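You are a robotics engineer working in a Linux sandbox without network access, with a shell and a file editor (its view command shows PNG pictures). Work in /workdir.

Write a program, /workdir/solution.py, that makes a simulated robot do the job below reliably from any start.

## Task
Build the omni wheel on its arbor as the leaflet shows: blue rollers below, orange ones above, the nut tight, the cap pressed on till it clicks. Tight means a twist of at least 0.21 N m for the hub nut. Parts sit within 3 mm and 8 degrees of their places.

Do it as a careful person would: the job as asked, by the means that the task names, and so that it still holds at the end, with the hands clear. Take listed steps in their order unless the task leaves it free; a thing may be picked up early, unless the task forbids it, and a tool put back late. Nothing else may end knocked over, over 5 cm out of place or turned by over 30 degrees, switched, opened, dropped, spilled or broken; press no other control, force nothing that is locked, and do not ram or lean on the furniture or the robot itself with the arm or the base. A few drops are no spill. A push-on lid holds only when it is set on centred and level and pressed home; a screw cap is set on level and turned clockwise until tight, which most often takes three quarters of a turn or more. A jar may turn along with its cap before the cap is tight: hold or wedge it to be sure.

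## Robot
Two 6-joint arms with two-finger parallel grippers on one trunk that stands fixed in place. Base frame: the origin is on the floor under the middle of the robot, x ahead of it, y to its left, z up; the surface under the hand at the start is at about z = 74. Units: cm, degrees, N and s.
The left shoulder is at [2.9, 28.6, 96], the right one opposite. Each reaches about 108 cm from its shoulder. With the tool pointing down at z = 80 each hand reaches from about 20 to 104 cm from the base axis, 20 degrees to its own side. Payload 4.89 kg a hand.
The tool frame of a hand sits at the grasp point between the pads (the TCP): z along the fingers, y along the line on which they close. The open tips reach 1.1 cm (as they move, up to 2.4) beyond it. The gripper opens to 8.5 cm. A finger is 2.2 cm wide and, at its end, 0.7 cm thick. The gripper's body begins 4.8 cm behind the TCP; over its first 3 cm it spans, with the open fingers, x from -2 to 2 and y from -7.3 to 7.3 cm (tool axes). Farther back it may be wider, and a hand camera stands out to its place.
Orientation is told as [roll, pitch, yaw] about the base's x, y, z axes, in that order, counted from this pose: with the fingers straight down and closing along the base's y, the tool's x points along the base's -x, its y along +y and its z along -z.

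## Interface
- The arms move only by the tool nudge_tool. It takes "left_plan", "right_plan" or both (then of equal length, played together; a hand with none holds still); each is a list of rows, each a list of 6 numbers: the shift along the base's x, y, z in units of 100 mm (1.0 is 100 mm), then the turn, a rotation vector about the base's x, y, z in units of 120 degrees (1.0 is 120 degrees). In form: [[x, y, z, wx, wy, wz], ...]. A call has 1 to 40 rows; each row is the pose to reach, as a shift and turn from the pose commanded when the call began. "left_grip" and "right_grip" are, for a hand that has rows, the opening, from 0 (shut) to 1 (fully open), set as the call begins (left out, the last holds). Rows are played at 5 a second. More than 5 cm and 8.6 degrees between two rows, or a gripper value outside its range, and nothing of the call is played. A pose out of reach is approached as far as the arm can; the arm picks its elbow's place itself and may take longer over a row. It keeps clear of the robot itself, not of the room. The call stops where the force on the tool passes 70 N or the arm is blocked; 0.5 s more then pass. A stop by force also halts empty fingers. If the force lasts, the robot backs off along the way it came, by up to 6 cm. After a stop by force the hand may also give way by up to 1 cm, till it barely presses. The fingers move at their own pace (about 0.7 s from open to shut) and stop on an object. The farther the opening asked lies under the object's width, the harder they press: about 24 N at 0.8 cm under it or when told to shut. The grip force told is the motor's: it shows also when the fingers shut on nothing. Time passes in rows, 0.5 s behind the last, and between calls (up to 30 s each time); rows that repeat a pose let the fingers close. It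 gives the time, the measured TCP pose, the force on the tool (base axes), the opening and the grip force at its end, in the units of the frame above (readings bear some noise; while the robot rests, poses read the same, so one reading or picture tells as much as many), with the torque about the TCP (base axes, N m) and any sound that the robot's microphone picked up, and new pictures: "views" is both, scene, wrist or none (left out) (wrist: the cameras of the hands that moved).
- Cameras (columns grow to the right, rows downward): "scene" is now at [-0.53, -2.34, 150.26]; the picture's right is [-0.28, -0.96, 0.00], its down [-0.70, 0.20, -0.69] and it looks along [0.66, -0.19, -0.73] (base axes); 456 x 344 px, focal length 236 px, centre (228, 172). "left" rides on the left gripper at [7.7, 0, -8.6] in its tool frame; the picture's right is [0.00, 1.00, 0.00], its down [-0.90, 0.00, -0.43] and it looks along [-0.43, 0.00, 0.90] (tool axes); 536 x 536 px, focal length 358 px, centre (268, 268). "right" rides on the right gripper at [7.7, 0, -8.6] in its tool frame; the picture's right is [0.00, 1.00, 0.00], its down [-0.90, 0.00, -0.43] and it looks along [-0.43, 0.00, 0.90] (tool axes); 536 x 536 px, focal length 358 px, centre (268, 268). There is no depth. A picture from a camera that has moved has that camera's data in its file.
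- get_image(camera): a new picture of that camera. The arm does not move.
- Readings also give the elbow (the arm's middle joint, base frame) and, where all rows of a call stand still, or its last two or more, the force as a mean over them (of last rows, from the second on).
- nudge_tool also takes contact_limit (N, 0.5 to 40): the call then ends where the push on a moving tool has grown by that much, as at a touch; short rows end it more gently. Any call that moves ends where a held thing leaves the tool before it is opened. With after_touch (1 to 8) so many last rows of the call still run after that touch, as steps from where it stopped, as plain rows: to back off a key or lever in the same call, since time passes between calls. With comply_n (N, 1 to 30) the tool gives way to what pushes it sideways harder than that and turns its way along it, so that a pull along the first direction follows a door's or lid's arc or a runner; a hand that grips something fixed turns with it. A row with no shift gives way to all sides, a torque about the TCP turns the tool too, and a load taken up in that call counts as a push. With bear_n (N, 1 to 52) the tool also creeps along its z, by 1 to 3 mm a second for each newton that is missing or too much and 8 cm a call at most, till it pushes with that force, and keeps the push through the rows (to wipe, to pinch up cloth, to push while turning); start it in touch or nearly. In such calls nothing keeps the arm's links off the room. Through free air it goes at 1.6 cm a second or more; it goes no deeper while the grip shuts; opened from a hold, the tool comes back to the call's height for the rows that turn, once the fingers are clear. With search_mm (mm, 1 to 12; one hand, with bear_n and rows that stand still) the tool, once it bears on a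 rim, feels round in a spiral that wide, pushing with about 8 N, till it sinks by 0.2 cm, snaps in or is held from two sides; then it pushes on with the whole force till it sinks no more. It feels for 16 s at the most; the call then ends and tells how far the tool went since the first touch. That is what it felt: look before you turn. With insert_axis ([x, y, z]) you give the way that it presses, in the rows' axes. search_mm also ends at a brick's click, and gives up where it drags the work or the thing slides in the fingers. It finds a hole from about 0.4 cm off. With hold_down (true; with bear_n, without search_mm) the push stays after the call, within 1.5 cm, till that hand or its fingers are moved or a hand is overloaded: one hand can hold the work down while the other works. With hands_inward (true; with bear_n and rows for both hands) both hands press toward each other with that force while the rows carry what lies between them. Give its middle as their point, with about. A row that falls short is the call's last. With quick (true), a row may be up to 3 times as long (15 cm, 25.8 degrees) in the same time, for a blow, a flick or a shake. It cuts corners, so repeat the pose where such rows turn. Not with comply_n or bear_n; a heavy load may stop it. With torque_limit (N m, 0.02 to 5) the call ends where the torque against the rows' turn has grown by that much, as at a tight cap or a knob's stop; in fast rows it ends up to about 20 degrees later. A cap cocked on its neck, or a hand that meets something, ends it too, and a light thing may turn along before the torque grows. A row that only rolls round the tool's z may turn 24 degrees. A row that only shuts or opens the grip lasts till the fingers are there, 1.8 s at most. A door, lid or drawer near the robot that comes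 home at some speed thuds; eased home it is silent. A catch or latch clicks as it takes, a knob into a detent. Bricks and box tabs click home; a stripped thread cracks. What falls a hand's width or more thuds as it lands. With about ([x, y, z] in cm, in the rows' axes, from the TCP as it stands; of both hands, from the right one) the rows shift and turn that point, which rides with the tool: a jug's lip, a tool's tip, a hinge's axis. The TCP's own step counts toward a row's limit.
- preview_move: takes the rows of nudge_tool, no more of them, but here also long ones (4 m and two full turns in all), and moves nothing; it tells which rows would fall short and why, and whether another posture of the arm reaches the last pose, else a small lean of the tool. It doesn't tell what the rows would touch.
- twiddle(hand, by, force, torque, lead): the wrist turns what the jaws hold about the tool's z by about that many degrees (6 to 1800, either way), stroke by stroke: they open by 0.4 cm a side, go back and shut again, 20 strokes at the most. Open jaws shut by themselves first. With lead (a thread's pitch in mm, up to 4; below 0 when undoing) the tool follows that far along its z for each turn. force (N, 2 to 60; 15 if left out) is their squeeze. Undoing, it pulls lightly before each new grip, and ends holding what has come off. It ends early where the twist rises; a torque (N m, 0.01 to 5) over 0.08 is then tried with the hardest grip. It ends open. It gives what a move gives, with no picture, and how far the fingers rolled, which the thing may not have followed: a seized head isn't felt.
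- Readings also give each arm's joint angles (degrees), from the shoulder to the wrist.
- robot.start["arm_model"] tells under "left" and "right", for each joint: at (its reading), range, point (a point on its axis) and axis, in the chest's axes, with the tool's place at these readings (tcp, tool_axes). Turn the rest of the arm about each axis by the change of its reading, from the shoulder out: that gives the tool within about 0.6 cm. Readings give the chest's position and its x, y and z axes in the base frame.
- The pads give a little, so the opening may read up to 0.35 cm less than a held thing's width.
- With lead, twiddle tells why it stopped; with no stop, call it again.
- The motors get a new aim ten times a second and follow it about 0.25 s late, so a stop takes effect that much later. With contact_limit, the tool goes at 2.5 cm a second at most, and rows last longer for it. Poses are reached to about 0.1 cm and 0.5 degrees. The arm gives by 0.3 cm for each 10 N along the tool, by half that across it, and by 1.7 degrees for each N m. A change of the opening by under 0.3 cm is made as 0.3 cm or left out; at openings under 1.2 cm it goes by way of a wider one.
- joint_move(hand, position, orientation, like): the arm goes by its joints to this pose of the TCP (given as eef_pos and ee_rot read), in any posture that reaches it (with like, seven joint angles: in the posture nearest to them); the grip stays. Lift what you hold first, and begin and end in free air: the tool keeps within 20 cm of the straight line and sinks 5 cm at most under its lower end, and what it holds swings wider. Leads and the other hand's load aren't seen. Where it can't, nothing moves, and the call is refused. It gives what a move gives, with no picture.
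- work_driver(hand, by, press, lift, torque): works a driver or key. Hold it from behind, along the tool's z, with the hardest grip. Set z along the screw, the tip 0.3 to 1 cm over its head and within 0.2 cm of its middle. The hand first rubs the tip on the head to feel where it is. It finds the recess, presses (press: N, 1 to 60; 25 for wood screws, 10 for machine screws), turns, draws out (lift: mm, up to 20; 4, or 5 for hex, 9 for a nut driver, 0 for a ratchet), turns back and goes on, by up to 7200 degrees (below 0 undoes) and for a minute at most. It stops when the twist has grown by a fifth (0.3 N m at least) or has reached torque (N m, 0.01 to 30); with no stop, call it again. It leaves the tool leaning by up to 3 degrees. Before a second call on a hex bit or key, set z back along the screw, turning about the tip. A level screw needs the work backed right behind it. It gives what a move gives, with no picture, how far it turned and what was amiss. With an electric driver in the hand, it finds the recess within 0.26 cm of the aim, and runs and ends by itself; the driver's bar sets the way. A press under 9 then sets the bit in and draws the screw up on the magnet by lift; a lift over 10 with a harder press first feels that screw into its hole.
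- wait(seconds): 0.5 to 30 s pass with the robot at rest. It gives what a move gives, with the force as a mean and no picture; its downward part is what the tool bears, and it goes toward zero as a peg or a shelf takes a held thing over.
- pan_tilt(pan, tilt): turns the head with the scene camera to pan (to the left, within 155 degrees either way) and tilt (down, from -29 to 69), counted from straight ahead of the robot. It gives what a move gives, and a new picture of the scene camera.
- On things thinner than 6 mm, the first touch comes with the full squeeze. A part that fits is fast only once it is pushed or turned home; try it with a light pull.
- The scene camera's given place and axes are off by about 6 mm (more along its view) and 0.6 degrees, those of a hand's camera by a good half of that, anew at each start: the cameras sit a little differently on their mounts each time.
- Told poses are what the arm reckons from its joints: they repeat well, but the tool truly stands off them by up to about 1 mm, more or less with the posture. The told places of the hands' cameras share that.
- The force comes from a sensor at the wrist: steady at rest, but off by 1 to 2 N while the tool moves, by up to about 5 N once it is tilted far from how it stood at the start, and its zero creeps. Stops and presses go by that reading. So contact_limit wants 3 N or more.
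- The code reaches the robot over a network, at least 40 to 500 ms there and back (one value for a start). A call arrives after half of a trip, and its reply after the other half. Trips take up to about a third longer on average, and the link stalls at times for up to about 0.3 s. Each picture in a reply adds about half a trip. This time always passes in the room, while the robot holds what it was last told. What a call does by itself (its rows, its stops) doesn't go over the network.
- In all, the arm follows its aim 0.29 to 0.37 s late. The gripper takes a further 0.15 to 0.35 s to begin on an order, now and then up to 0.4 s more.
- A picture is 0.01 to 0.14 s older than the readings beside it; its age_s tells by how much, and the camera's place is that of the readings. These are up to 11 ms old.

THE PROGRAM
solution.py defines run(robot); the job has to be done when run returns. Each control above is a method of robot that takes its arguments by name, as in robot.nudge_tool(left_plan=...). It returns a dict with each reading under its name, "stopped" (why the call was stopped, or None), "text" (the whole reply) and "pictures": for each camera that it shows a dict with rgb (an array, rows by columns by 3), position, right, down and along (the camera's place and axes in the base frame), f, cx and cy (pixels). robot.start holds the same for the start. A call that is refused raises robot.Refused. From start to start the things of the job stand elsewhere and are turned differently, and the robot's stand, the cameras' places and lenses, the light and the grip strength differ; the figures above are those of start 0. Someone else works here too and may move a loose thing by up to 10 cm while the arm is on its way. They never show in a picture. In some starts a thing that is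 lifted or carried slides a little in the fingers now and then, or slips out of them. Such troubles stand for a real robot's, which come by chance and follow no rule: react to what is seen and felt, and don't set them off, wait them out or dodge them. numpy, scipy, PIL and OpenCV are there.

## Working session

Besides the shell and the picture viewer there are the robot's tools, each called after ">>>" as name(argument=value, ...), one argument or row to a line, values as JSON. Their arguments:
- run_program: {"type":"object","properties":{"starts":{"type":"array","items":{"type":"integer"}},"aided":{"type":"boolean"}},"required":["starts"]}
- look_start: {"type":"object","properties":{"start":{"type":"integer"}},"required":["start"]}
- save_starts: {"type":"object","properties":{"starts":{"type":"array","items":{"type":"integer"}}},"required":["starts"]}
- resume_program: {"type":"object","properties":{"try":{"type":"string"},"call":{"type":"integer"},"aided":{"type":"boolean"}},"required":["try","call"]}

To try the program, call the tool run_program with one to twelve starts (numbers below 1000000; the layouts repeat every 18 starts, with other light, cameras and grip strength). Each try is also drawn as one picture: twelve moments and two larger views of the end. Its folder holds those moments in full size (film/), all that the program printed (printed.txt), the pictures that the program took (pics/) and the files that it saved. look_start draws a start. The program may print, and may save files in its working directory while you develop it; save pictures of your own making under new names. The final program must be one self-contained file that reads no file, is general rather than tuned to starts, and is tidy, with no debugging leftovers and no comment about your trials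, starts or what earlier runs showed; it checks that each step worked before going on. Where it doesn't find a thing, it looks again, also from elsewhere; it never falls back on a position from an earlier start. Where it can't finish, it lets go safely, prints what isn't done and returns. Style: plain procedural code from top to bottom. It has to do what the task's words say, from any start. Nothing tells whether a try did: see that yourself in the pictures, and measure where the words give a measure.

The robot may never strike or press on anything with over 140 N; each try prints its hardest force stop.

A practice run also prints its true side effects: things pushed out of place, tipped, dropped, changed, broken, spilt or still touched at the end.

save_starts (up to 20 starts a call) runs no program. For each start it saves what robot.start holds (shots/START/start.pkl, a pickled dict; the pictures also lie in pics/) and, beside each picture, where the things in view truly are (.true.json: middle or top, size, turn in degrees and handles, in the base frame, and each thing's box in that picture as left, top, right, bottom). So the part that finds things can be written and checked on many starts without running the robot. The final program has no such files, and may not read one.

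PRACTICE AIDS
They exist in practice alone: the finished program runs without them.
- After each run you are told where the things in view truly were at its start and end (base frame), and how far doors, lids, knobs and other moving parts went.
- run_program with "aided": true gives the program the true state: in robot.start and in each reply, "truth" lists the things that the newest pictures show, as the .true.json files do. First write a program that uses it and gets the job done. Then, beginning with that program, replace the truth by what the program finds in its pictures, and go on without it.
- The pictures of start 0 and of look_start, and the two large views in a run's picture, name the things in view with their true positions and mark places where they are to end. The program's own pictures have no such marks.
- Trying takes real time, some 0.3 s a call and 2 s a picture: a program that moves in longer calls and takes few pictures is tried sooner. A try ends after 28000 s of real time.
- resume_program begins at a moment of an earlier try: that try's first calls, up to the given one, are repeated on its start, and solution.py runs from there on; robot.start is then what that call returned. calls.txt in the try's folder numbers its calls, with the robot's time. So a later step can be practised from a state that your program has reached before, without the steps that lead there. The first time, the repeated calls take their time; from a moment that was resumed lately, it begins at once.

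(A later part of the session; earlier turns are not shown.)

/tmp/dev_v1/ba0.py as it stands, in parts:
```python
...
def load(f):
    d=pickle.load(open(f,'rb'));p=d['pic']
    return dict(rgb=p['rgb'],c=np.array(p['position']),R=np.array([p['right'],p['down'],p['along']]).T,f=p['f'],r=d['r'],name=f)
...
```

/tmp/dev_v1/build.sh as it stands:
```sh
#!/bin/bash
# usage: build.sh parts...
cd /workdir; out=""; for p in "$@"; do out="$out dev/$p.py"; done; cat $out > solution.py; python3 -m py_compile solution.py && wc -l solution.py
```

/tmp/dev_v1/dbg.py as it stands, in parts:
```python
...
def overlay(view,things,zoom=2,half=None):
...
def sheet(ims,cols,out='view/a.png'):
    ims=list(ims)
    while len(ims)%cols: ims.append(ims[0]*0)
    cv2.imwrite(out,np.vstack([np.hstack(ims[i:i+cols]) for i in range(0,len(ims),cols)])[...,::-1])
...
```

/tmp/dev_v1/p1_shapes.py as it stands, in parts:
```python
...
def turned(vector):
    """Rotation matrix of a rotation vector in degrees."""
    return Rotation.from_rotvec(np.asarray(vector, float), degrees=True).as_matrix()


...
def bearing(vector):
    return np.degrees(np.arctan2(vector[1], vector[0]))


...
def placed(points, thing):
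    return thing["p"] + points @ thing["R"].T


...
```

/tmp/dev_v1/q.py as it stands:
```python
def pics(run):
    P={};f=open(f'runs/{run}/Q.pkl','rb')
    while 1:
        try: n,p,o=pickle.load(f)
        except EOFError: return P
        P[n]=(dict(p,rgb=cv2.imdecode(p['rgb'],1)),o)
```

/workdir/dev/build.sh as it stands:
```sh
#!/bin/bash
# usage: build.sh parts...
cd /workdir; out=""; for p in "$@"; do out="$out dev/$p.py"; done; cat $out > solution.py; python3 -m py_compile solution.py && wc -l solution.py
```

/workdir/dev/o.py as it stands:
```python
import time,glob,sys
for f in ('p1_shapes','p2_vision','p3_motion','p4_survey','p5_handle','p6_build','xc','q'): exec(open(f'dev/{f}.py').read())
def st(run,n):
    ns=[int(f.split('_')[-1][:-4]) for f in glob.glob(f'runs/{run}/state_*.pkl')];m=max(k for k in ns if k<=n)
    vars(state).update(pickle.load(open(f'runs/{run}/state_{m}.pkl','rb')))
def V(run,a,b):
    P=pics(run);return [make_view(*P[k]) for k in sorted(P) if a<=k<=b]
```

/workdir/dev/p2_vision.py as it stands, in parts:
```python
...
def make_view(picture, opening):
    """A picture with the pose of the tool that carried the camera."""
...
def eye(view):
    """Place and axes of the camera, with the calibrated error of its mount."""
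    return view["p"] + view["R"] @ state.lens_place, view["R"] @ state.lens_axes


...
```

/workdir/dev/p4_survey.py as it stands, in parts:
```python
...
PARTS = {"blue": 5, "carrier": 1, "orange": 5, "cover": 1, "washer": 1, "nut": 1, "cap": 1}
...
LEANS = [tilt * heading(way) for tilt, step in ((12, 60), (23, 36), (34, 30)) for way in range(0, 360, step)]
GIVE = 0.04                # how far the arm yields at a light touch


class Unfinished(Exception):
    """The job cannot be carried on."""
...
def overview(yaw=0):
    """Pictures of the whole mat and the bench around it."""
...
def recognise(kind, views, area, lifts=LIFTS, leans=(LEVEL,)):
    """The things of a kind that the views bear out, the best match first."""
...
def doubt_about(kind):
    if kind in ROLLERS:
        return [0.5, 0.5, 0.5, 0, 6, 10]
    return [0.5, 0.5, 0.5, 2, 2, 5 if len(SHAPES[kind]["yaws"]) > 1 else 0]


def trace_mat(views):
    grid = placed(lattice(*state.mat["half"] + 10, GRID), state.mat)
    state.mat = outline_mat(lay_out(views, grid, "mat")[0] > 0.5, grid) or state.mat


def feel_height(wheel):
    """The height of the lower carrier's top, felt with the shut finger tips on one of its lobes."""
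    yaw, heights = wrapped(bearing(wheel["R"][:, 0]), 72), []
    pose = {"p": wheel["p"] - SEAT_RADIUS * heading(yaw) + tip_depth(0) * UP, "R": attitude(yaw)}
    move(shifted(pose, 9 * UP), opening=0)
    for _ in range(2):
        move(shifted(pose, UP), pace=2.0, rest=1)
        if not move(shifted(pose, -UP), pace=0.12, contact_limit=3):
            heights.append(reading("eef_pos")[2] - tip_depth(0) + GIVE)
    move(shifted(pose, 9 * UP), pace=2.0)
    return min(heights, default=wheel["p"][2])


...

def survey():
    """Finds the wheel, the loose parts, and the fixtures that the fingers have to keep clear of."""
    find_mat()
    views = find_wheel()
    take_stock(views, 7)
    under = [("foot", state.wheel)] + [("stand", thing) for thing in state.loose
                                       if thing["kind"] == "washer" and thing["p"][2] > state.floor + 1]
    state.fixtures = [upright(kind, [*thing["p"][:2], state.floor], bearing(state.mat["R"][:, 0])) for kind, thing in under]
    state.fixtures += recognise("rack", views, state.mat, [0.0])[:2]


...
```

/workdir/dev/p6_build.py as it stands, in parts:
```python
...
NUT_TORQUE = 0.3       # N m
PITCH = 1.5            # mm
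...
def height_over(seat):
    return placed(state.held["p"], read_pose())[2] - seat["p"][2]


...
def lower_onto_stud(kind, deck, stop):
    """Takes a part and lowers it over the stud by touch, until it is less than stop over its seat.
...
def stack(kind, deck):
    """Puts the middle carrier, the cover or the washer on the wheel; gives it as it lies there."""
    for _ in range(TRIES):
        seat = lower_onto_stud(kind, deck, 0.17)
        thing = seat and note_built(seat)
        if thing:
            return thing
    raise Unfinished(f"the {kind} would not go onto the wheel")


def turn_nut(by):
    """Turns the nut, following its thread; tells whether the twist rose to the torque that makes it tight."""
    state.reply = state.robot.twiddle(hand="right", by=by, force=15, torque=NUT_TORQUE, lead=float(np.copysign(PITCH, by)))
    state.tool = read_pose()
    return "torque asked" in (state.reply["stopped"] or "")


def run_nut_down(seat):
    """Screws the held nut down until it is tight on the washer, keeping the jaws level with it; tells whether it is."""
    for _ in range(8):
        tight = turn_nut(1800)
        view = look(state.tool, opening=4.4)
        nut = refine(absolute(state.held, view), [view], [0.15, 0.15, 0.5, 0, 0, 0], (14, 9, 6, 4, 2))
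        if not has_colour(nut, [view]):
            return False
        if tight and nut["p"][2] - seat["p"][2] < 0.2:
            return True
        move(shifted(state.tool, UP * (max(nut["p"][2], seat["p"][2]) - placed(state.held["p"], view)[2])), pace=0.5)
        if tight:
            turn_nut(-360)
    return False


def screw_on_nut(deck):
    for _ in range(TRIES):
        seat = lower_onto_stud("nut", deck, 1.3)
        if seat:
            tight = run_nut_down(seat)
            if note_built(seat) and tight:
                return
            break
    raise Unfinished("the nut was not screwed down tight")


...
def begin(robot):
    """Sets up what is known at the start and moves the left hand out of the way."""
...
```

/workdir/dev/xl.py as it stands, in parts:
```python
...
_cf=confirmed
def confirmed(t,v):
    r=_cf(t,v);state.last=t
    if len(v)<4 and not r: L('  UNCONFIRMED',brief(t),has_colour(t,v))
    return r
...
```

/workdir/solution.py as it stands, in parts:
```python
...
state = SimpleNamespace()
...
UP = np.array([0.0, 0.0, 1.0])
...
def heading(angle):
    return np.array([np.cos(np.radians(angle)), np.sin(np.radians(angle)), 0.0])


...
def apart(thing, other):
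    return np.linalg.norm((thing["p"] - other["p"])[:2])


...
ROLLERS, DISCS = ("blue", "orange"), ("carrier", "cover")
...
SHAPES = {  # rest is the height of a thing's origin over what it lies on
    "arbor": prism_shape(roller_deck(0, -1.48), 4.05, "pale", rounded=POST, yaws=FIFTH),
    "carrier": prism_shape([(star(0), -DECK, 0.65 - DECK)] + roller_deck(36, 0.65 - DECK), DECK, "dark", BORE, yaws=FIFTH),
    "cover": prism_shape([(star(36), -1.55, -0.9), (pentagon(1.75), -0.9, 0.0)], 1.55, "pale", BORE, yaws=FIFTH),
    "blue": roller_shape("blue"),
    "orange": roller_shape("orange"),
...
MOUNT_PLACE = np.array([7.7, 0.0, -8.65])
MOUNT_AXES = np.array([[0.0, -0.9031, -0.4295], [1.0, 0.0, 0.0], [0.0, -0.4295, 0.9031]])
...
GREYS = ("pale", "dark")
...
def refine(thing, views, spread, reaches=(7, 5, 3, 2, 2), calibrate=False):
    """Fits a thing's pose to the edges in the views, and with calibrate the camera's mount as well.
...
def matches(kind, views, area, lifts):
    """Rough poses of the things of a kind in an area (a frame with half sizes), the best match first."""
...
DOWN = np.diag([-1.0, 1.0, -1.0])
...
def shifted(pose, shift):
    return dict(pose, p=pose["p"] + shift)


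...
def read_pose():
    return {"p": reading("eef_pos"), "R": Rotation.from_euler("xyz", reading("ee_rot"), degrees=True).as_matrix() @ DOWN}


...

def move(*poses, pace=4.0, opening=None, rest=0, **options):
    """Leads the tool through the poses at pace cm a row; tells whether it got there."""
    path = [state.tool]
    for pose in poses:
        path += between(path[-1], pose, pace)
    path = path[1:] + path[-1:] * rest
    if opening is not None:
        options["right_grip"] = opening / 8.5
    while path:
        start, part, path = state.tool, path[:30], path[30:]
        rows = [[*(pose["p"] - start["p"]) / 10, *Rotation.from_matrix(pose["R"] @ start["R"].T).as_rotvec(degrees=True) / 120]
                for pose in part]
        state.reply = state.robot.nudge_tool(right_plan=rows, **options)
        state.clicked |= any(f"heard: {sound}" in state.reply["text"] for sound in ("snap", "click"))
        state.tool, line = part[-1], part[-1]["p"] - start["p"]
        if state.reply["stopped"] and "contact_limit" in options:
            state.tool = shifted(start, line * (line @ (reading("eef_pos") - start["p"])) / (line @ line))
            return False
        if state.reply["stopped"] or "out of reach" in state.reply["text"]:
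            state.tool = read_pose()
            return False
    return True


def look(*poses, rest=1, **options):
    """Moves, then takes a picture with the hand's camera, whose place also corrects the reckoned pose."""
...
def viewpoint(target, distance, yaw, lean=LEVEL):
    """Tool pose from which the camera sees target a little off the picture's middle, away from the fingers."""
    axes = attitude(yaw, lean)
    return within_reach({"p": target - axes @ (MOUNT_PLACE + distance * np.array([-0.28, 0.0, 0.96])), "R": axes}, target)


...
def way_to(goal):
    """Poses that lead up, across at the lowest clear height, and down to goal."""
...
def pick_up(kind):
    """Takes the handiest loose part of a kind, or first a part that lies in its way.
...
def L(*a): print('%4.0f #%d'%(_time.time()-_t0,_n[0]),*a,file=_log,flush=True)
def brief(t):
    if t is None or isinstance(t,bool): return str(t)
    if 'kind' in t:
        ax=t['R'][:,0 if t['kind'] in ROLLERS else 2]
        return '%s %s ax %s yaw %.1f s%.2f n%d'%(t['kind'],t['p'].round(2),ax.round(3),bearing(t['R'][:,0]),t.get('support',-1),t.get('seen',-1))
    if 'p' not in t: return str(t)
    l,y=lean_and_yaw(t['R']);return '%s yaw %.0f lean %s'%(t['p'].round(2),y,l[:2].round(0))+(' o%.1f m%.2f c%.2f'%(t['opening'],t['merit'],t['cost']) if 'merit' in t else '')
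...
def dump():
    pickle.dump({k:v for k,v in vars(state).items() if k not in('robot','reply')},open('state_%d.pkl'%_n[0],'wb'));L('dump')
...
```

```bash
cd /workdir; python3 - <<'E'
def sub(path,a,b):
    s=open(path).read();assert s.count(a)==1,(path,a,s.count(a));open(path,'w').write(s.replace(a,b))
p='dev/p4_survey.py';s=open(p).read()
i,j=s.index('def feel_height'),s.index('def survey')
s=s[:i]+'''def calibrate_on(wheel):
    """Looks at the lower carrier from all round and fits its pose and the camera's mount, the least turned views first."""
    sides = [(0, 15), (0, -20), (-65, 0), (-125, -20), (-90, 18), (65, 0), (125, -20), (90, 18)]
    views = [look(viewpoint(wheel["p"], 23, yaw, pitch * heading(yaw - 90))) for yaw, pitch in sides]
    state.lens_place, state.lens_axes = MOUNT_PLACE, MOUNT_AXES
    wheel = refine(wheel, views[:2], [0.7, 0.7, 0.7, 0, 0, 4], (14, 10, 7, 5))
    for limit, reaches in ((65, (20, 14, 10, 7, 5, 3, 2)), (90, (10, 7, 5, 3, 2)), (125, (10, 7, 5, 3, 2, 2))):
        chosen = [view for view, (yaw, _) in zip(views, sides) if abs(yaw) <= limit]
        wheel = refine(wheel, chosen, [1, 1, 1, 0, 0, 4], reaches, calibrate=True)
    return wheel


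def find_wheel():
    """Finds the lower carrier on its arbor; gives the pictures of the bench."""
    for yaw in (0, 30, -30):
        views = overview(yaw)
        trace_mat(views)
        for wheel in matches("arbor", views, state.mat, [0.0])[:2]:
            state.wheel = calibrate_on(wheel)
            if state.wheel["support"] > 0.55:
                state.floor = state.mat["p"][2] = state.wheel["p"][2] - SHAPES["arbor"]["rest"]
                trace_mat(views)
                return views
    raise Unfinished("the lower carrier was not found on its arbor")


def take_stock(views, margin):
    """Notes where the loose parts lie: on the mat or up to margin beside it, else on the wheel, else leaning on something."""
    bench = dict(shifted(state.mat, -state.mat["R"][:, 0]), half=state.mat["half"] + [3.5, margin])
    on_wheel, heights = dict(state.wheel, half=(6, 6)), np.arange(2.5, 10, 0.7)
    state.loose = []
    for kind, count in PARTS.items():
        missing = count - sum(thing["kind"] == kind for thing in state.built)
        found = [thing for thing in recognise(kind, views, bench) if apart(thing, state.wheel) > 5] if missing else []
        if len(found) < missing:
            found += recognise(kind, views, on_wheel, heights)
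        if len(found) < missing and SHAPES[kind]["colour"] in GREYS:
            found = recognise(kind, views, bench, [0.0], LEANS) or recognise(kind, views, on_wheel, heights[:8], LEANS)
        state.loose += found[:missing]


'''+s[j:]
s=s.replace('GIVE = 0.04                # how far the arm yields at a light touch\n','')
s=s.replace('''    return [0.5, 0.5, 0.5, 2, 2, 5 if''','''    return [0.5, 0.5, 0.5, 4, 4, 5 if''')
open(p,'w').write(s)
p='dev/p6_build.py';s=open(p).read()
i,j=s.index('def turn_nut'),s.index('def screw_on_nut')
s=s[:i]+'''def run_nut_down(seat):
    """Screws the held nut on, following its thread but never much below its seat; tells whether it came tight."""
    for _ in range(8):
        move(shifted(state.tool, UP * max(0.0, 0.03 - height_over(seat))), opening=None)
        by = min(1800, 360 * (height_over(seat) + 0.1) / (PITCH / 10))
        state.reply = state.robot.twiddle(hand="right", by=max(by, 180), force=15, torque=NUT_TORQUE, lead=PITCH)
        state.tool = read_pose()
        if "torque asked" in (state.reply["stopped"] or ""):
            return True
    return False


'''.replace(", opening=None","")+s[j:]
s=s.replace('''        seat = lower_onto_stud(kind, deck, 0.17)
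''','''        seat = lower_onto_stud(kind, deck, 0.17 if kind in DISCS else 0.4)
''')
open(p,'w').write(s)
E
cat > dev/x7.py <<'E'

def run(robot):
    begin(robot);robot=state.robot;rng=np.random.default_rng(int(abs(robot.start['right_eef_pos'][1])*100))
    survey();R=[]
    for k in range(14):
        kind=('cap','cap','nut')[k%3]
        try:
            ok=pick_up(kind)
            if not state.held: L('no hold',kind);continue
            lay=state.mat['p']+np.r_[rng.uniform(2,10),rng.choice([-1,1])*rng.uniform(11,16),0]
            hi=shifted(state.tool,0);hi['p']=lay+UP*13
            move(*way_to(hi));d=heading(rng.uniform(0,360))*2
            move(shifted(hi,d),shifted(hi,2*d),shifted(hi,3*d),opening=8.5,pace=2);state.held=None;state.loose=[]
            n0=_n[0];views=overview();take_stock(views,14)
            t=[t for t in state.loose if t['kind']==kind]
            if not t: L('LOST',kind);break
            vs=[look(*way_to(viewpoint(t[0]['p'],24,75))),look(*way_to({'p':t[0]['p']+UP*6.5,'R':DOWN}),opening=3.2)]
            tr=[u for u in robot.r.get_image(camera='right').get('truth',[]) if kind in u['name']];L('DROPPED',brief(t[0]),[(u['centre'],u['tilt'],u['yaw']) for u in tr])
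            R.append((kind,t[0],[v['n'] for v in vs],tr));pickle.dump(R,open('R.pkl','wb'))
            if tr and kind=='cap' and tr[0]['tilt']>20: 
                L('toppled')
        except Unfinished as e: L(e);break
E
dev/build.sh p1_shapes p2_vision p3_motion p4_survey p5_handle p6_build xc xl x7; sed -i 's/for k in range(14)/for k in range(7)/' solution.py
```

```text
1253 solution.py
```

>>> run_program(
  starts=[35,16,5],
  aided=true,
)

```text
start 35: the program crashed; ended at 45 s after 30 calls; force stops 0; side effects: none; picture: runs/016_start35/film.png
truly, at the start (base frame, cm): middle carrier middle [88.2, 8.7, 75.2], turned 75.0 degrees; wheel cover middle [74.7, -40.8, 75.0], turned -51.0 degrees; blue roller middle [56.2, -25.5, 75.2], turned 155.0 degrees; blue roller middle [82.0, -9.4, 75.2], turned -177.0 degrees; blue roller middle [72.7, 6.7, 75.2], turned -64.0 degrees; blue roller middle [73.9, -2.9, 75.2], turned -62.0 degrees; blue roller middle [54.6, 4.3, 75.2], turned 148.0 degrees; orange roller middle [68.0, -19.8, 75.2], turned -31.0 degrees; orange roller middle [83.1, -29.2, 75.2], turned -86.0 degrees; orange roller middle [70.7, -28.2, 75.2], turned -2.0 degrees; orange roller middle [56.2, -43.8, 75.2], turned 45.0 degrees; hub washer middle [56.0, -12.5, 75.5], turned -90.0 degrees; hub nut middle [71.1, -9.8, 74.7], turned 101.0 degrees; hub cap middle [55.7, -30.4, 74.9], turned 103.0 degrees; blade fuse middle [68.5, 25.0, 75.9], turned -90.0 degrees; blade fuse middle [75.5, 25.0, 75.9], turned -90.0 degrees
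truly, at the end (base frame, cm): middle carrier middle [88.2, 8.7, 75.2], turned 75.0 degrees; wheel cover middle [74.7, -40.8, 75.0], turned -51.0 degrees; blue roller middle [82.0, -9.4, 75.2], turned -177.0 degrees; blue roller middle [72.7, 6.7, 75.2], turned -64.0 degrees; blue roller middle [73.9, -2.9, 75.2], turned -62.0 degrees; blue roller middle [54.6, 4.3, 75.2], turned 148.0 degrees; orange roller middle [68.0, -19.8, 75.2], turned -31.0 degrees; orange roller middle [83.5, -1.7, 75.2], turned -53.0 degrees; orange roller middle [83.1, -29.2, 75.2], turned -86.0 degrees; orange roller middle [70.7, -28.2, 75.2], turned -2.0 degrees; orange roller middle [56.2, -43.8, 75.2], turned 45.0 degrees; hub washer middle [56.0, -12.5, 75.5], turned -90.0 degrees; hub nut middle [71.1, -9.8, 74.7], turned 101.0 degrees; lower carrier middle [75.6, -19.5, 80.1], turned -90.0 degrees; leaflet middle [99.3, -24.6, 87.3], turned -92.0 degrees; cooling fan middle [58.5, 48.5, 77.0], turned -90.0 degrees
Traceback (most recent call last):
  File "solution.py", line 1235, in run
    survey();R=[]
    ~~~~~~^^
  File "solution.py", line 1201, in g
    r=f(*a,**k);fn(r,*a,**k);return r
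  File "solution.py", line 659, in survey
    take_stock(views, 7)
    ~~~~~~~~~~^^^^^^^^^^
  File "solution.py", line 1201, in g
    r=f(*a,**k);fn(r,*a,**k);return r
  File "solution.py", line 647, in take_stock
    found = [thing for thing in recognise(kind, views, bench) if apart(thing, state.wheel) > 5] if missing else []
                                ~~~~~~~~~^^^^^^^^^^^^^^^^^^^^
  File "solution.py", line 598, in recognise
    if confirmed(thing, views, 0.4 if SHAPES[kind]["colour"] in GREYS else 0.15):
       ~~~~~~~~~^^^^^^^^^^^^^^^^^^^^^^^^^^^^^^^^^^^^^^^^^^^^^^^^^^^^^^^^^^^^^^^^
TypeError: confirmed() takes 2 positional arguments but 3 were given

start 16: the program crashed; ended at 42 s after 30 calls; force stops 0; side effects: none; picture: runs/016_start16/film.png
truly, at the start (base frame, cm): middle carrier middle [75.2, -0.4, 75.2], turned 31.0 degrees; wheel cover middle [74.1, -30.5, 75.0], turned -19.0 degrees; blue roller middle [49.2, -16.1, 75.2], turned -23.0 degrees; blue roller middle [64.7, 8.8, 75.2], turned -99.0 degrees; blue roller middle [74.3, 12.5, 75.2], turned -22.0 degrees; blue roller middle [64.5, -0.7, 75.2], turned -96.0 degrees; blue roller middle [59.8, -13.2, 75.2], turned -169.0 degrees; orange roller middle [53.9, -36.4, 75.2], turned 140.0 degrees; orange roller middle [52.7, 4.8, 75.2], turned 141.0 degrees; orange roller middle [65.8, -41.2, 75.2], turned -141.0 degrees; orange roller middle [56.5, -43.3, 75.2], turned 39.0 degrees; orange roller middle [58.7, -22.0, 75.7], turned -90.0 degrees; hub washer middle [51.0, -7.5, 75.5], turned -90.0 degrees; hub nut middle [48.8, -26.4, 74.7], turned -175.0 degrees; hub cap middle [48.4, -1.9, 74.9], turned -170.0 degrees; blade fuse middle [63.5, 30.0, 75.9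], turned -90.0 degrees
truly, at the end (base frame, cm): middle carrier middle [75.2, -0.4, 75.2], turned 31.0 degrees; wheel cover middle [74.1, -30.5, 75.0], turned -19.0 degrees; blue roller middle [64.7, 8.8, 75.2], turned -99.0 degrees; blue roller middle [74.3, 12.5, 75.2], turned -22.0 degrees; blue roller middle [64.5, -0.7, 75.2], turned -96.0 degrees; blue roller middle [59.8, -13.2, 75.2], turned -169.0 degrees; orange roller middle [52.7, 4.8, 75.2], turned 141.0 degrees; orange roller middle [58.7, -22.0, 75.7], turned -90.0 degrees; hub washer middle [51.0, -7.5, 75.5], turned -90.0 degrees; hub cap middle [48.4, -1.9, 74.9], turned -170.0 degrees; lower carrier middle [70.6, -14.5, 80.1], turned -90.0 degrees; leaflet middle [97.9, -11.0, 87.3], turned -86.0 degrees; processor module middle [63.0, 36.5, 75.8], turned -90.0 degrees; network module middle [56.5, 36.5, 75.8], turned -90.0 degrees; plug-in relay middle [70.5, 36.5, 76.1], turned -90.0 degrees; cooling fan middle [53.5, 53.5, 77.0], turned -90.0 degrees
Traceback (most recent call last):
  File "solution.py", line 1235, in run
    survey();R=[]
    ~~~~~~^^
  File "solution.py", line 1201, in g
    r=f(*a,**k);fn(r,*a,**k);return r
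  File "solution.py", line 659, in survey
    take_stock(views, 7)
    ~~~~~~~~~~^^^^^^^^^^
  File "solution.py", line 1201, in g
    r=f(*a,**k);fn(r,*a,**k);return r
  File "solution.py", line 647, in take_stock
    found = [thing for thing in recognise(kind, views, bench) if apart(thing, state.wheel) > 5] if missing else []
                                ~~~~~~~~~^^^^^^^^^^^^^^^^^^^^
  File "solution.py", line 598, in recognise
    if confirmed(thing, views, 0.4 if SHAPES[kind]["colour"] in GREYS else 0.15):
       ~~~~~~~~~^^^^^^^^^^^^^^^^^^^^^^^^^^^^^^^^^^^^^^^^^^^^^^^^^^^^^^^^^^^^^^^^
TypeError: confirmed() takes 2 positional arguments but 3 were given

start 5: the program crashed; ended at 43 s after 30 calls; force stops 0; side effects: none; picture: runs/016_start5/film.png
truly, at the start (base frame, cm): middle carrier middle [84.8, -10.2, 75.2], turned 175.0 degrees; wheel cover middle [85.7, -39.1, 75.0], turned 159.0 degrees; blue roller middle [63.7, -26.6, 75.2], turned 91.0 degrees; blue roller middle [59.4, -7.7, 75.2], turned -146.0 degrees; blue roller middle [75.3, -9.1, 75.2], turned -78.0 degrees; blue roller middle [80.5, -0.3, 75.2], turned 139.0 degrees; blue roller middle [59.0, -27.0, 75.2], turned 6.0 degrees; orange roller middle [60.7, -50.5, 75.2], turned 158.0 degrees; orange roller middle [89.6, -25.1, 75.2], turned -159.0 degrees; orange roller middle [75.1, -38.8, 75.2], turned 120.0 degrees; orange roller middle [61.7, -40.0, 75.2], turned 105.0 degrees; orange roller middle [80.7, -52.7, 75.2], turned 115.0 degrees; hub washer middle [61.0, -17.5, 75.5], turned -90.0 degrees; hub nut middle [60.7, -1.0, 74.7], turned 148.0 degrees; hub cap middle [60.8, -33.8, 74.9], turned -110.0 degrees
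truly, at the end (base frame, cm): middle carrier middle [84.8, -10.2, 75.2], turned 175.0 degrees; wheel cover middle [85.7, -39.1, 75.0], turned 159.0 degrees; blue roller middle [63.7, -26.6, 75.2], turned 91.0 degrees; blue roller middle [59.4, -7.7, 75.2], turned -146.0 degrees; blue roller middle [75.3, -9.1, 75.2], turned -78.0 degrees; blue roller middle [80.5, -0.3, 75.2], turned 139.0 degrees; blue roller middle [59.0, -27.0, 75.2], turned 6.0 degrees; orange roller middle [89.6, -25.1, 75.2], turned -159.0 degrees; orange roller middle [75.1, -38.8, 75.2], turned 120.0 degrees; hub washer middle [61.0, -17.5, 75.5], turned -90.0 degrees; hub nut middle [60.7, -1.0, 74.7], turned 148.0 degrees; hub cap middle [60.8, -33.8, 74.9], turned -110.0 degrees; lower carrier middle [80.6, -24.5, 80.1], turned -90.0 degrees; leaflet middle [106.3, -20.6, 87.3], turned -94.0 degrees; cooling fan middle [63.5, 43.5, 77.0], turned -90.0 degrees; network module middle [66.5, 26.5, 75.8], turned -90.0 degrees
Traceback (most recent call last):
  File "solution.py", line 1235, in run
    survey();R=[]
    ~~~~~~^^
  File "solution.py", line 1201, in g
    r=f(*a,**k);fn(r,*a,**k);return r
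  File "solution.py", line 659, in survey
    take_stock(views, 7)
    ~~~~~~~~~~^^^^^^^^^^
  File "solution.py", line 1201, in g
    r=f(*a,**k);fn(r,*a,**k);return r
  File "solution.py", line 647, in take_stock
    found = [thing for thing in recognise(kind, views, bench) if apart(thing, state.wheel) > 5] if missing else []
                                ~~~~~~~~~^^^^^^^^^^^^^^^^^^^^
  File "solution.py", line 598, in recognise
    if confirmed(thing, views, 0.4 if SHAPES[kind]["colour"] in GREYS else 0.15):
       ~~~~~~~~~^^^^^^^^^^^^^^^^^^^^^^^^^^^^^^^^^^^^^^^^^^^^^^^^^^^^^^^^^^^^^^^^
TypeError: confirmed() takes 2 positional arguments but 3 were given
```

```bash
cd /workdir; sed -i 's/^def confirmed(t,v):/def confirmed(t,v,*a):/; s/r=_cf(t,v);/r=_cf(t,v,*a);/' dev/xl.py; sed -i 's/for k in range(14)/for k in range(7)/' dev/x7.py; dev/build.sh p1_shapes p2_vision p3_motion p4_survey p5_handle p6_build xc xl x7
```

```text
1253 solution.py
```

>>> run_program(
  starts=[35,16],
  aided=true,
)

```text
start 35: the program ran to its end; ended at 341 s after 183 calls; force stops 0; side effects: none; picture: runs/017_start35/film.png
truly, at the start (base frame, cm): middle carrier middle [88.2, 8.7, 75.2], turned 75.0 degrees; wheel cover middle [74.7, -40.8, 75.0], turned -51.0 degrees; blue roller middle [56.2, -25.5, 75.2], turned 155.0 degrees; blue roller middle [82.0, -9.4, 75.2], turned -177.0 degrees; blue roller middle [72.7, 6.7, 75.2], turned -64.0 degrees; blue roller middle [73.9, -2.9, 75.2], turned -62.0 degrees; blue roller middle [54.6, 4.3, 75.2], turned 148.0 degrees; orange roller middle [68.0, -19.8, 75.2], turned -31.0 degrees; orange roller middle [83.1, -29.2, 75.2], turned -86.0 degrees; orange roller middle [70.7, -28.2, 75.2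], turned -2.0 degrees; orange roller middle [56.2, -43.8, 75.2], turned 45.0 degrees; hub washer middle [56.0, -12.5, 75.5], turned -90.0 degrees; hub nut middle [71.1, -9.8, 74.7], turned 101.0 degrees; hub cap middle [55.7, -30.4, 74.9], turned 103.0 degrees; blade fuse middle [68.5, 25.0, 75.9], turned -90.0 degrees; blade fuse middle [75.5, 25.0, 75.9], turned -90.0 degrees
truly, at the end (base frame, cm): middle carrier middle [88.2, 8.7, 75.2], turned 75.0 degrees; wheel cover middle [74.7, -40.9, 75.0], turned -49.0 degrees; blue roller middle [82.0, -9.4, 75.2], turned -177.0 degrees; blue roller middle [72.7, 6.7, 75.2], turned -64.0 degrees; blue roller middle [84.4, 3.1, 75.2], turned -59.0 degrees; blue roller middle [54.6, 4.3, 75.2], turned 148.0 degrees; orange roller middle [68.0, -19.8, 75.2], turned -31.0 degrees; orange roller middle [84.6, -1.2, 75.2], turned -66.0 degrees; orange roller middle [70.7, -28.2, 75.2], turned -2.0 degrees; hub washer middle [56.0, -12.5, 75.5], turned -90.0 degrees; hub nut middle [68.6, -6.1, 74.7], turned 109.0 degrees; hub cap middle [75.5, -12.8, 75.1], turned 0.0 degrees; lower carrier middle [75.6, -19.5, 80.1], turned -91.0 degrees; cooling fan middle [58.5, 48.5, 77.0], turned -90.0 degrees; network module middle [61.5, 31.5, 75.8], turned -90.0 degrees; processor module middle [68.0, 31.5, 75.8], turned -90.0 degrees

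start 16: the program ran to its end; ended at 353 s after 202 calls; force stops 0; side effects: none; picture: runs/017_start16/film.png
truly, at the start (base frame, cm): middle carrier middle [75.2, -0.4, 75.2], turned 31.0 degrees; wheel cover middle [74.1, -30.5, 75.0], turned -19.0 degrees; blue roller middle [49.2, -16.1, 75.2], turned -23.0 degrees; blue roller middle [64.7, 8.8, 75.2], turned -99.0 degrees; blue roller middle [74.3, 12.5, 75.2], turned -22.0 degrees; blue roller middle [64.5, -0.7, 75.2], turned -96.0 degrees; blue roller middle [59.8, -13.2, 75.2], turned -169.0 degrees; orange roller middle [53.9, -36.4, 75.2], turned 140.0 degrees; orange roller middle [52.7, 4.8, 75.2], turned 141.0 degrees; orange roller middle [65.8, -41.2, 75.2], turned -141.0 degrees; orange roller middle [56.5, -43.3, 75.2], turned 39.0 degrees; orange roller middle [58.7, -22.0, 75.7], turned -90.0 degrees; hub washer middle [51.0, -7.5, 75.5], turned -90.0 degrees; hub nut middle [48.8, -26.4, 74.7], turned -175.0 degrees; hub cap middle [48.4, -1.9, 74.9], turned -170.0 degrees; blade fuse middle [63.5, 30.0, 75.9], turned -90.0 degrees
truly, at the end (base frame, cm): middle carrier middle [75.2, -0.4, 75.2], turned 31.0 degrees; wheel cover middle [74.1, -30.5, 75.0], turned -19.0 degrees; blue roller middle [64.7, 8.8, 75.2], turned -99.0 degrees; blue roller middle [74.3, 12.5, 75.2], turned -22.0 degrees; blue roller middle [64.5, -0.7, 75.2], turned -96.0 degrees; orange roller middle [53.9, -36.4, 75.2], turned 140.0 degrees; orange roller middle [52.7, 4.8, 75.2], turned 141.0 degrees; orange roller middle [65.8, -41.2, 75.2], turned -141.0 degrees; orange roller middle [56.5, -43.3, 75.2], turned 39.0 degrees; orange roller middle [58.7, -22.0, 75.7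], turned -90.0 degrees; hub washer middle [51.0, -7.5, 75.5], turned -90.0 degrees; hub nut middle [66.0, -29.4, 74.7], turned -172.0 degrees; hub cap middle [66.4, -32.0, 75.1], turned -55.0 degrees; lower carrier middle [70.6, -14.5, 80.1], turned -90.0 degrees; processor module middle [63.0, 36.5, 75.8], turned -90.0 degrees; network module middle [56.5, 36.5, 75.8], turned -90.0 degrees
```

```bash
cd /workdir; grep -h -e DROPPED -e LOST -e 'no hold' runs/017*/log.txt | tr -s ' ' | cut -c1-170
```

```text
 129 #57 DROPPED cap [ 70.15 -32.63 76.21] ax [ 0.078 -0.098 0.992] yaw 0.2 s0.73 n89 [([70.0, -32.5, 75.2], 155, 45.0)]
 186 #84 DROPPED cap [ 63.8 -28.07 75.72] ax [-0.005 -0.039 0.999] yaw -0.1 s0.52 n112 [([63.8, -28.0, 75.1], 88, 110.0)]
 248 #111 DROPPED nut [72.96 -4.14 77.37] ax [-0.015 -0.006 1. ] yaw 0.0 s0.94 n352 [([72.9, -4.2, 76.8], 0, -168.0)]
 308 #138 DROPPED cap [ 63.04 -17.75 75.62] ax [-0.005 -0.007 1. ] yaw 0.0 s0.49 n142 [([63.0, -17.8, 75.1], 88, -49.0)]
 370 #165 DROPPED cap [ 66.56 -31.97 75.72] ax [-0.076 -0.006 0.997] yaw 0.1 s0.50 n108 [([66.4, -32.0, 75.1], 90, -55.0)]
 437 #192 DROPPED nut [ 66.1 -29.37 75.28] ax [-0.006 0.008 1. ] yaw 0.0 s1.00 n336 [([66.0, -29.4, 74.7], 0, -172.0)]
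 446 #196 no hold cap
 132 #57 DROPPED cap [ 75.21 -12.81 75.79] ax [-0.153 0.044 0.987] yaw 0.1 s0.59 n107 [([75.5, -12.8, 75.1], 90, 0.0)]
 141 #61 no hold cap
 232 #101 DROPPED nut [ 71.5 -34.99 75.27] ax [-0.001 -0.002 1. ] yaw -0.0 s0.99 n320 [([71.6, -35.0, 74.7], 0, 115.0)]
 242 #105 no hold cap
 297 #129 no hold cap
 392 #169 DROPPED nut [68.45 -6.01 75.26] ax [ 0.012 -0.009 1. ] yaw -0.0 s0.96 n335 [([68.6, -6.1, 74.7], 0, 109.0)]
 419 #180 no hold cap
```

```bash
cd /workdir; cat > dev/t21.py <<'E'
exec(open('dev/o.py').read())
ims=[]
def postures(thing):
    middle=placed(-0.68*UP,thing)
    A=[turned(90*heading(w)) for w in range(0,360,45)]+[turned(180*heading(0)),np.eye(3)]
    return [dict(thing,p=middle+0.68*a[:,2],R=a) for a in A]
def test(run,t,vs,tag):
    F=[refine(p,vs,[.5,.5,.5,15,15,0],(16,11,7,4,2,2)) for p in [t]+postures(t)]
    F.sort(key=lambda f:-f['support']);print(tag,' '.join('%.2f/%.0f,%.0f'%(f['support'],np.degrees(np.arccos(f['R'][2,2])),bearing(f['R'][:,2])) for f in F[:7]))
    ims.extend(overlay(v,[F[0]],k,120//k) for v,k in zip(vs,(5,3)))
for run in ('017_start16','017_start35'):
    st(run,31);P=pics(run)
    for kind,t,ns,tr in pickle.load(open(f'runs/{run}/R.pkl','rb')):
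        if kind=='cap': test(run,t,[make_view(*P[n]) for n in ns],'tilt %d'%tr[0]['tilt'])
    t=[t for t in state.loose if t['kind']=='cap'][0];test(run,t,[make_view(*P[n]) for n in (32,34)],'upright')
sheet(ims,6)
E
python3 dev/t21.py
```

```text
tilt 155 0.83/12,-116 0.83/168,64 0.83/12,-117 0.74/74,153 0.71/107,-28 0.71/74,160 0.64/96,52
tilt 88 0.86/83,21 0.84/83,20 0.74/97,-158 0.74/97,-157 0.53/157,40 0.53/23,-144 0.52/23,-142
tilt 88 0.78/84,40 0.75/84,39 0.72/97,-140 0.71/97,-139 0.44/93,-43 0.40/20,-154 0.39/163,42
tilt 90 0.91/95,-144 0.87/96,-145 0.86/86,35 0.84/86,34 0.59/20,-137 0.59/86,137 0.57/95,-45
upright 0.89/7,127 0.89/174,-53 0.89/6,128 0.70/76,136 0.63/99,-43 0.55/102,16 0.55/79,-166
tilt 90 0.79/91,89 0.76/91,89 0.76/91,89 0.68/88,-92 0.62/93,-87 0.56/95,-90 0.46/86,2
upright 0.87/8,-171 0.87/172,10 0.87/8,-171 0.62/98,-0 0.61/81,179 0.58/104,83 0.52/77,-95
```

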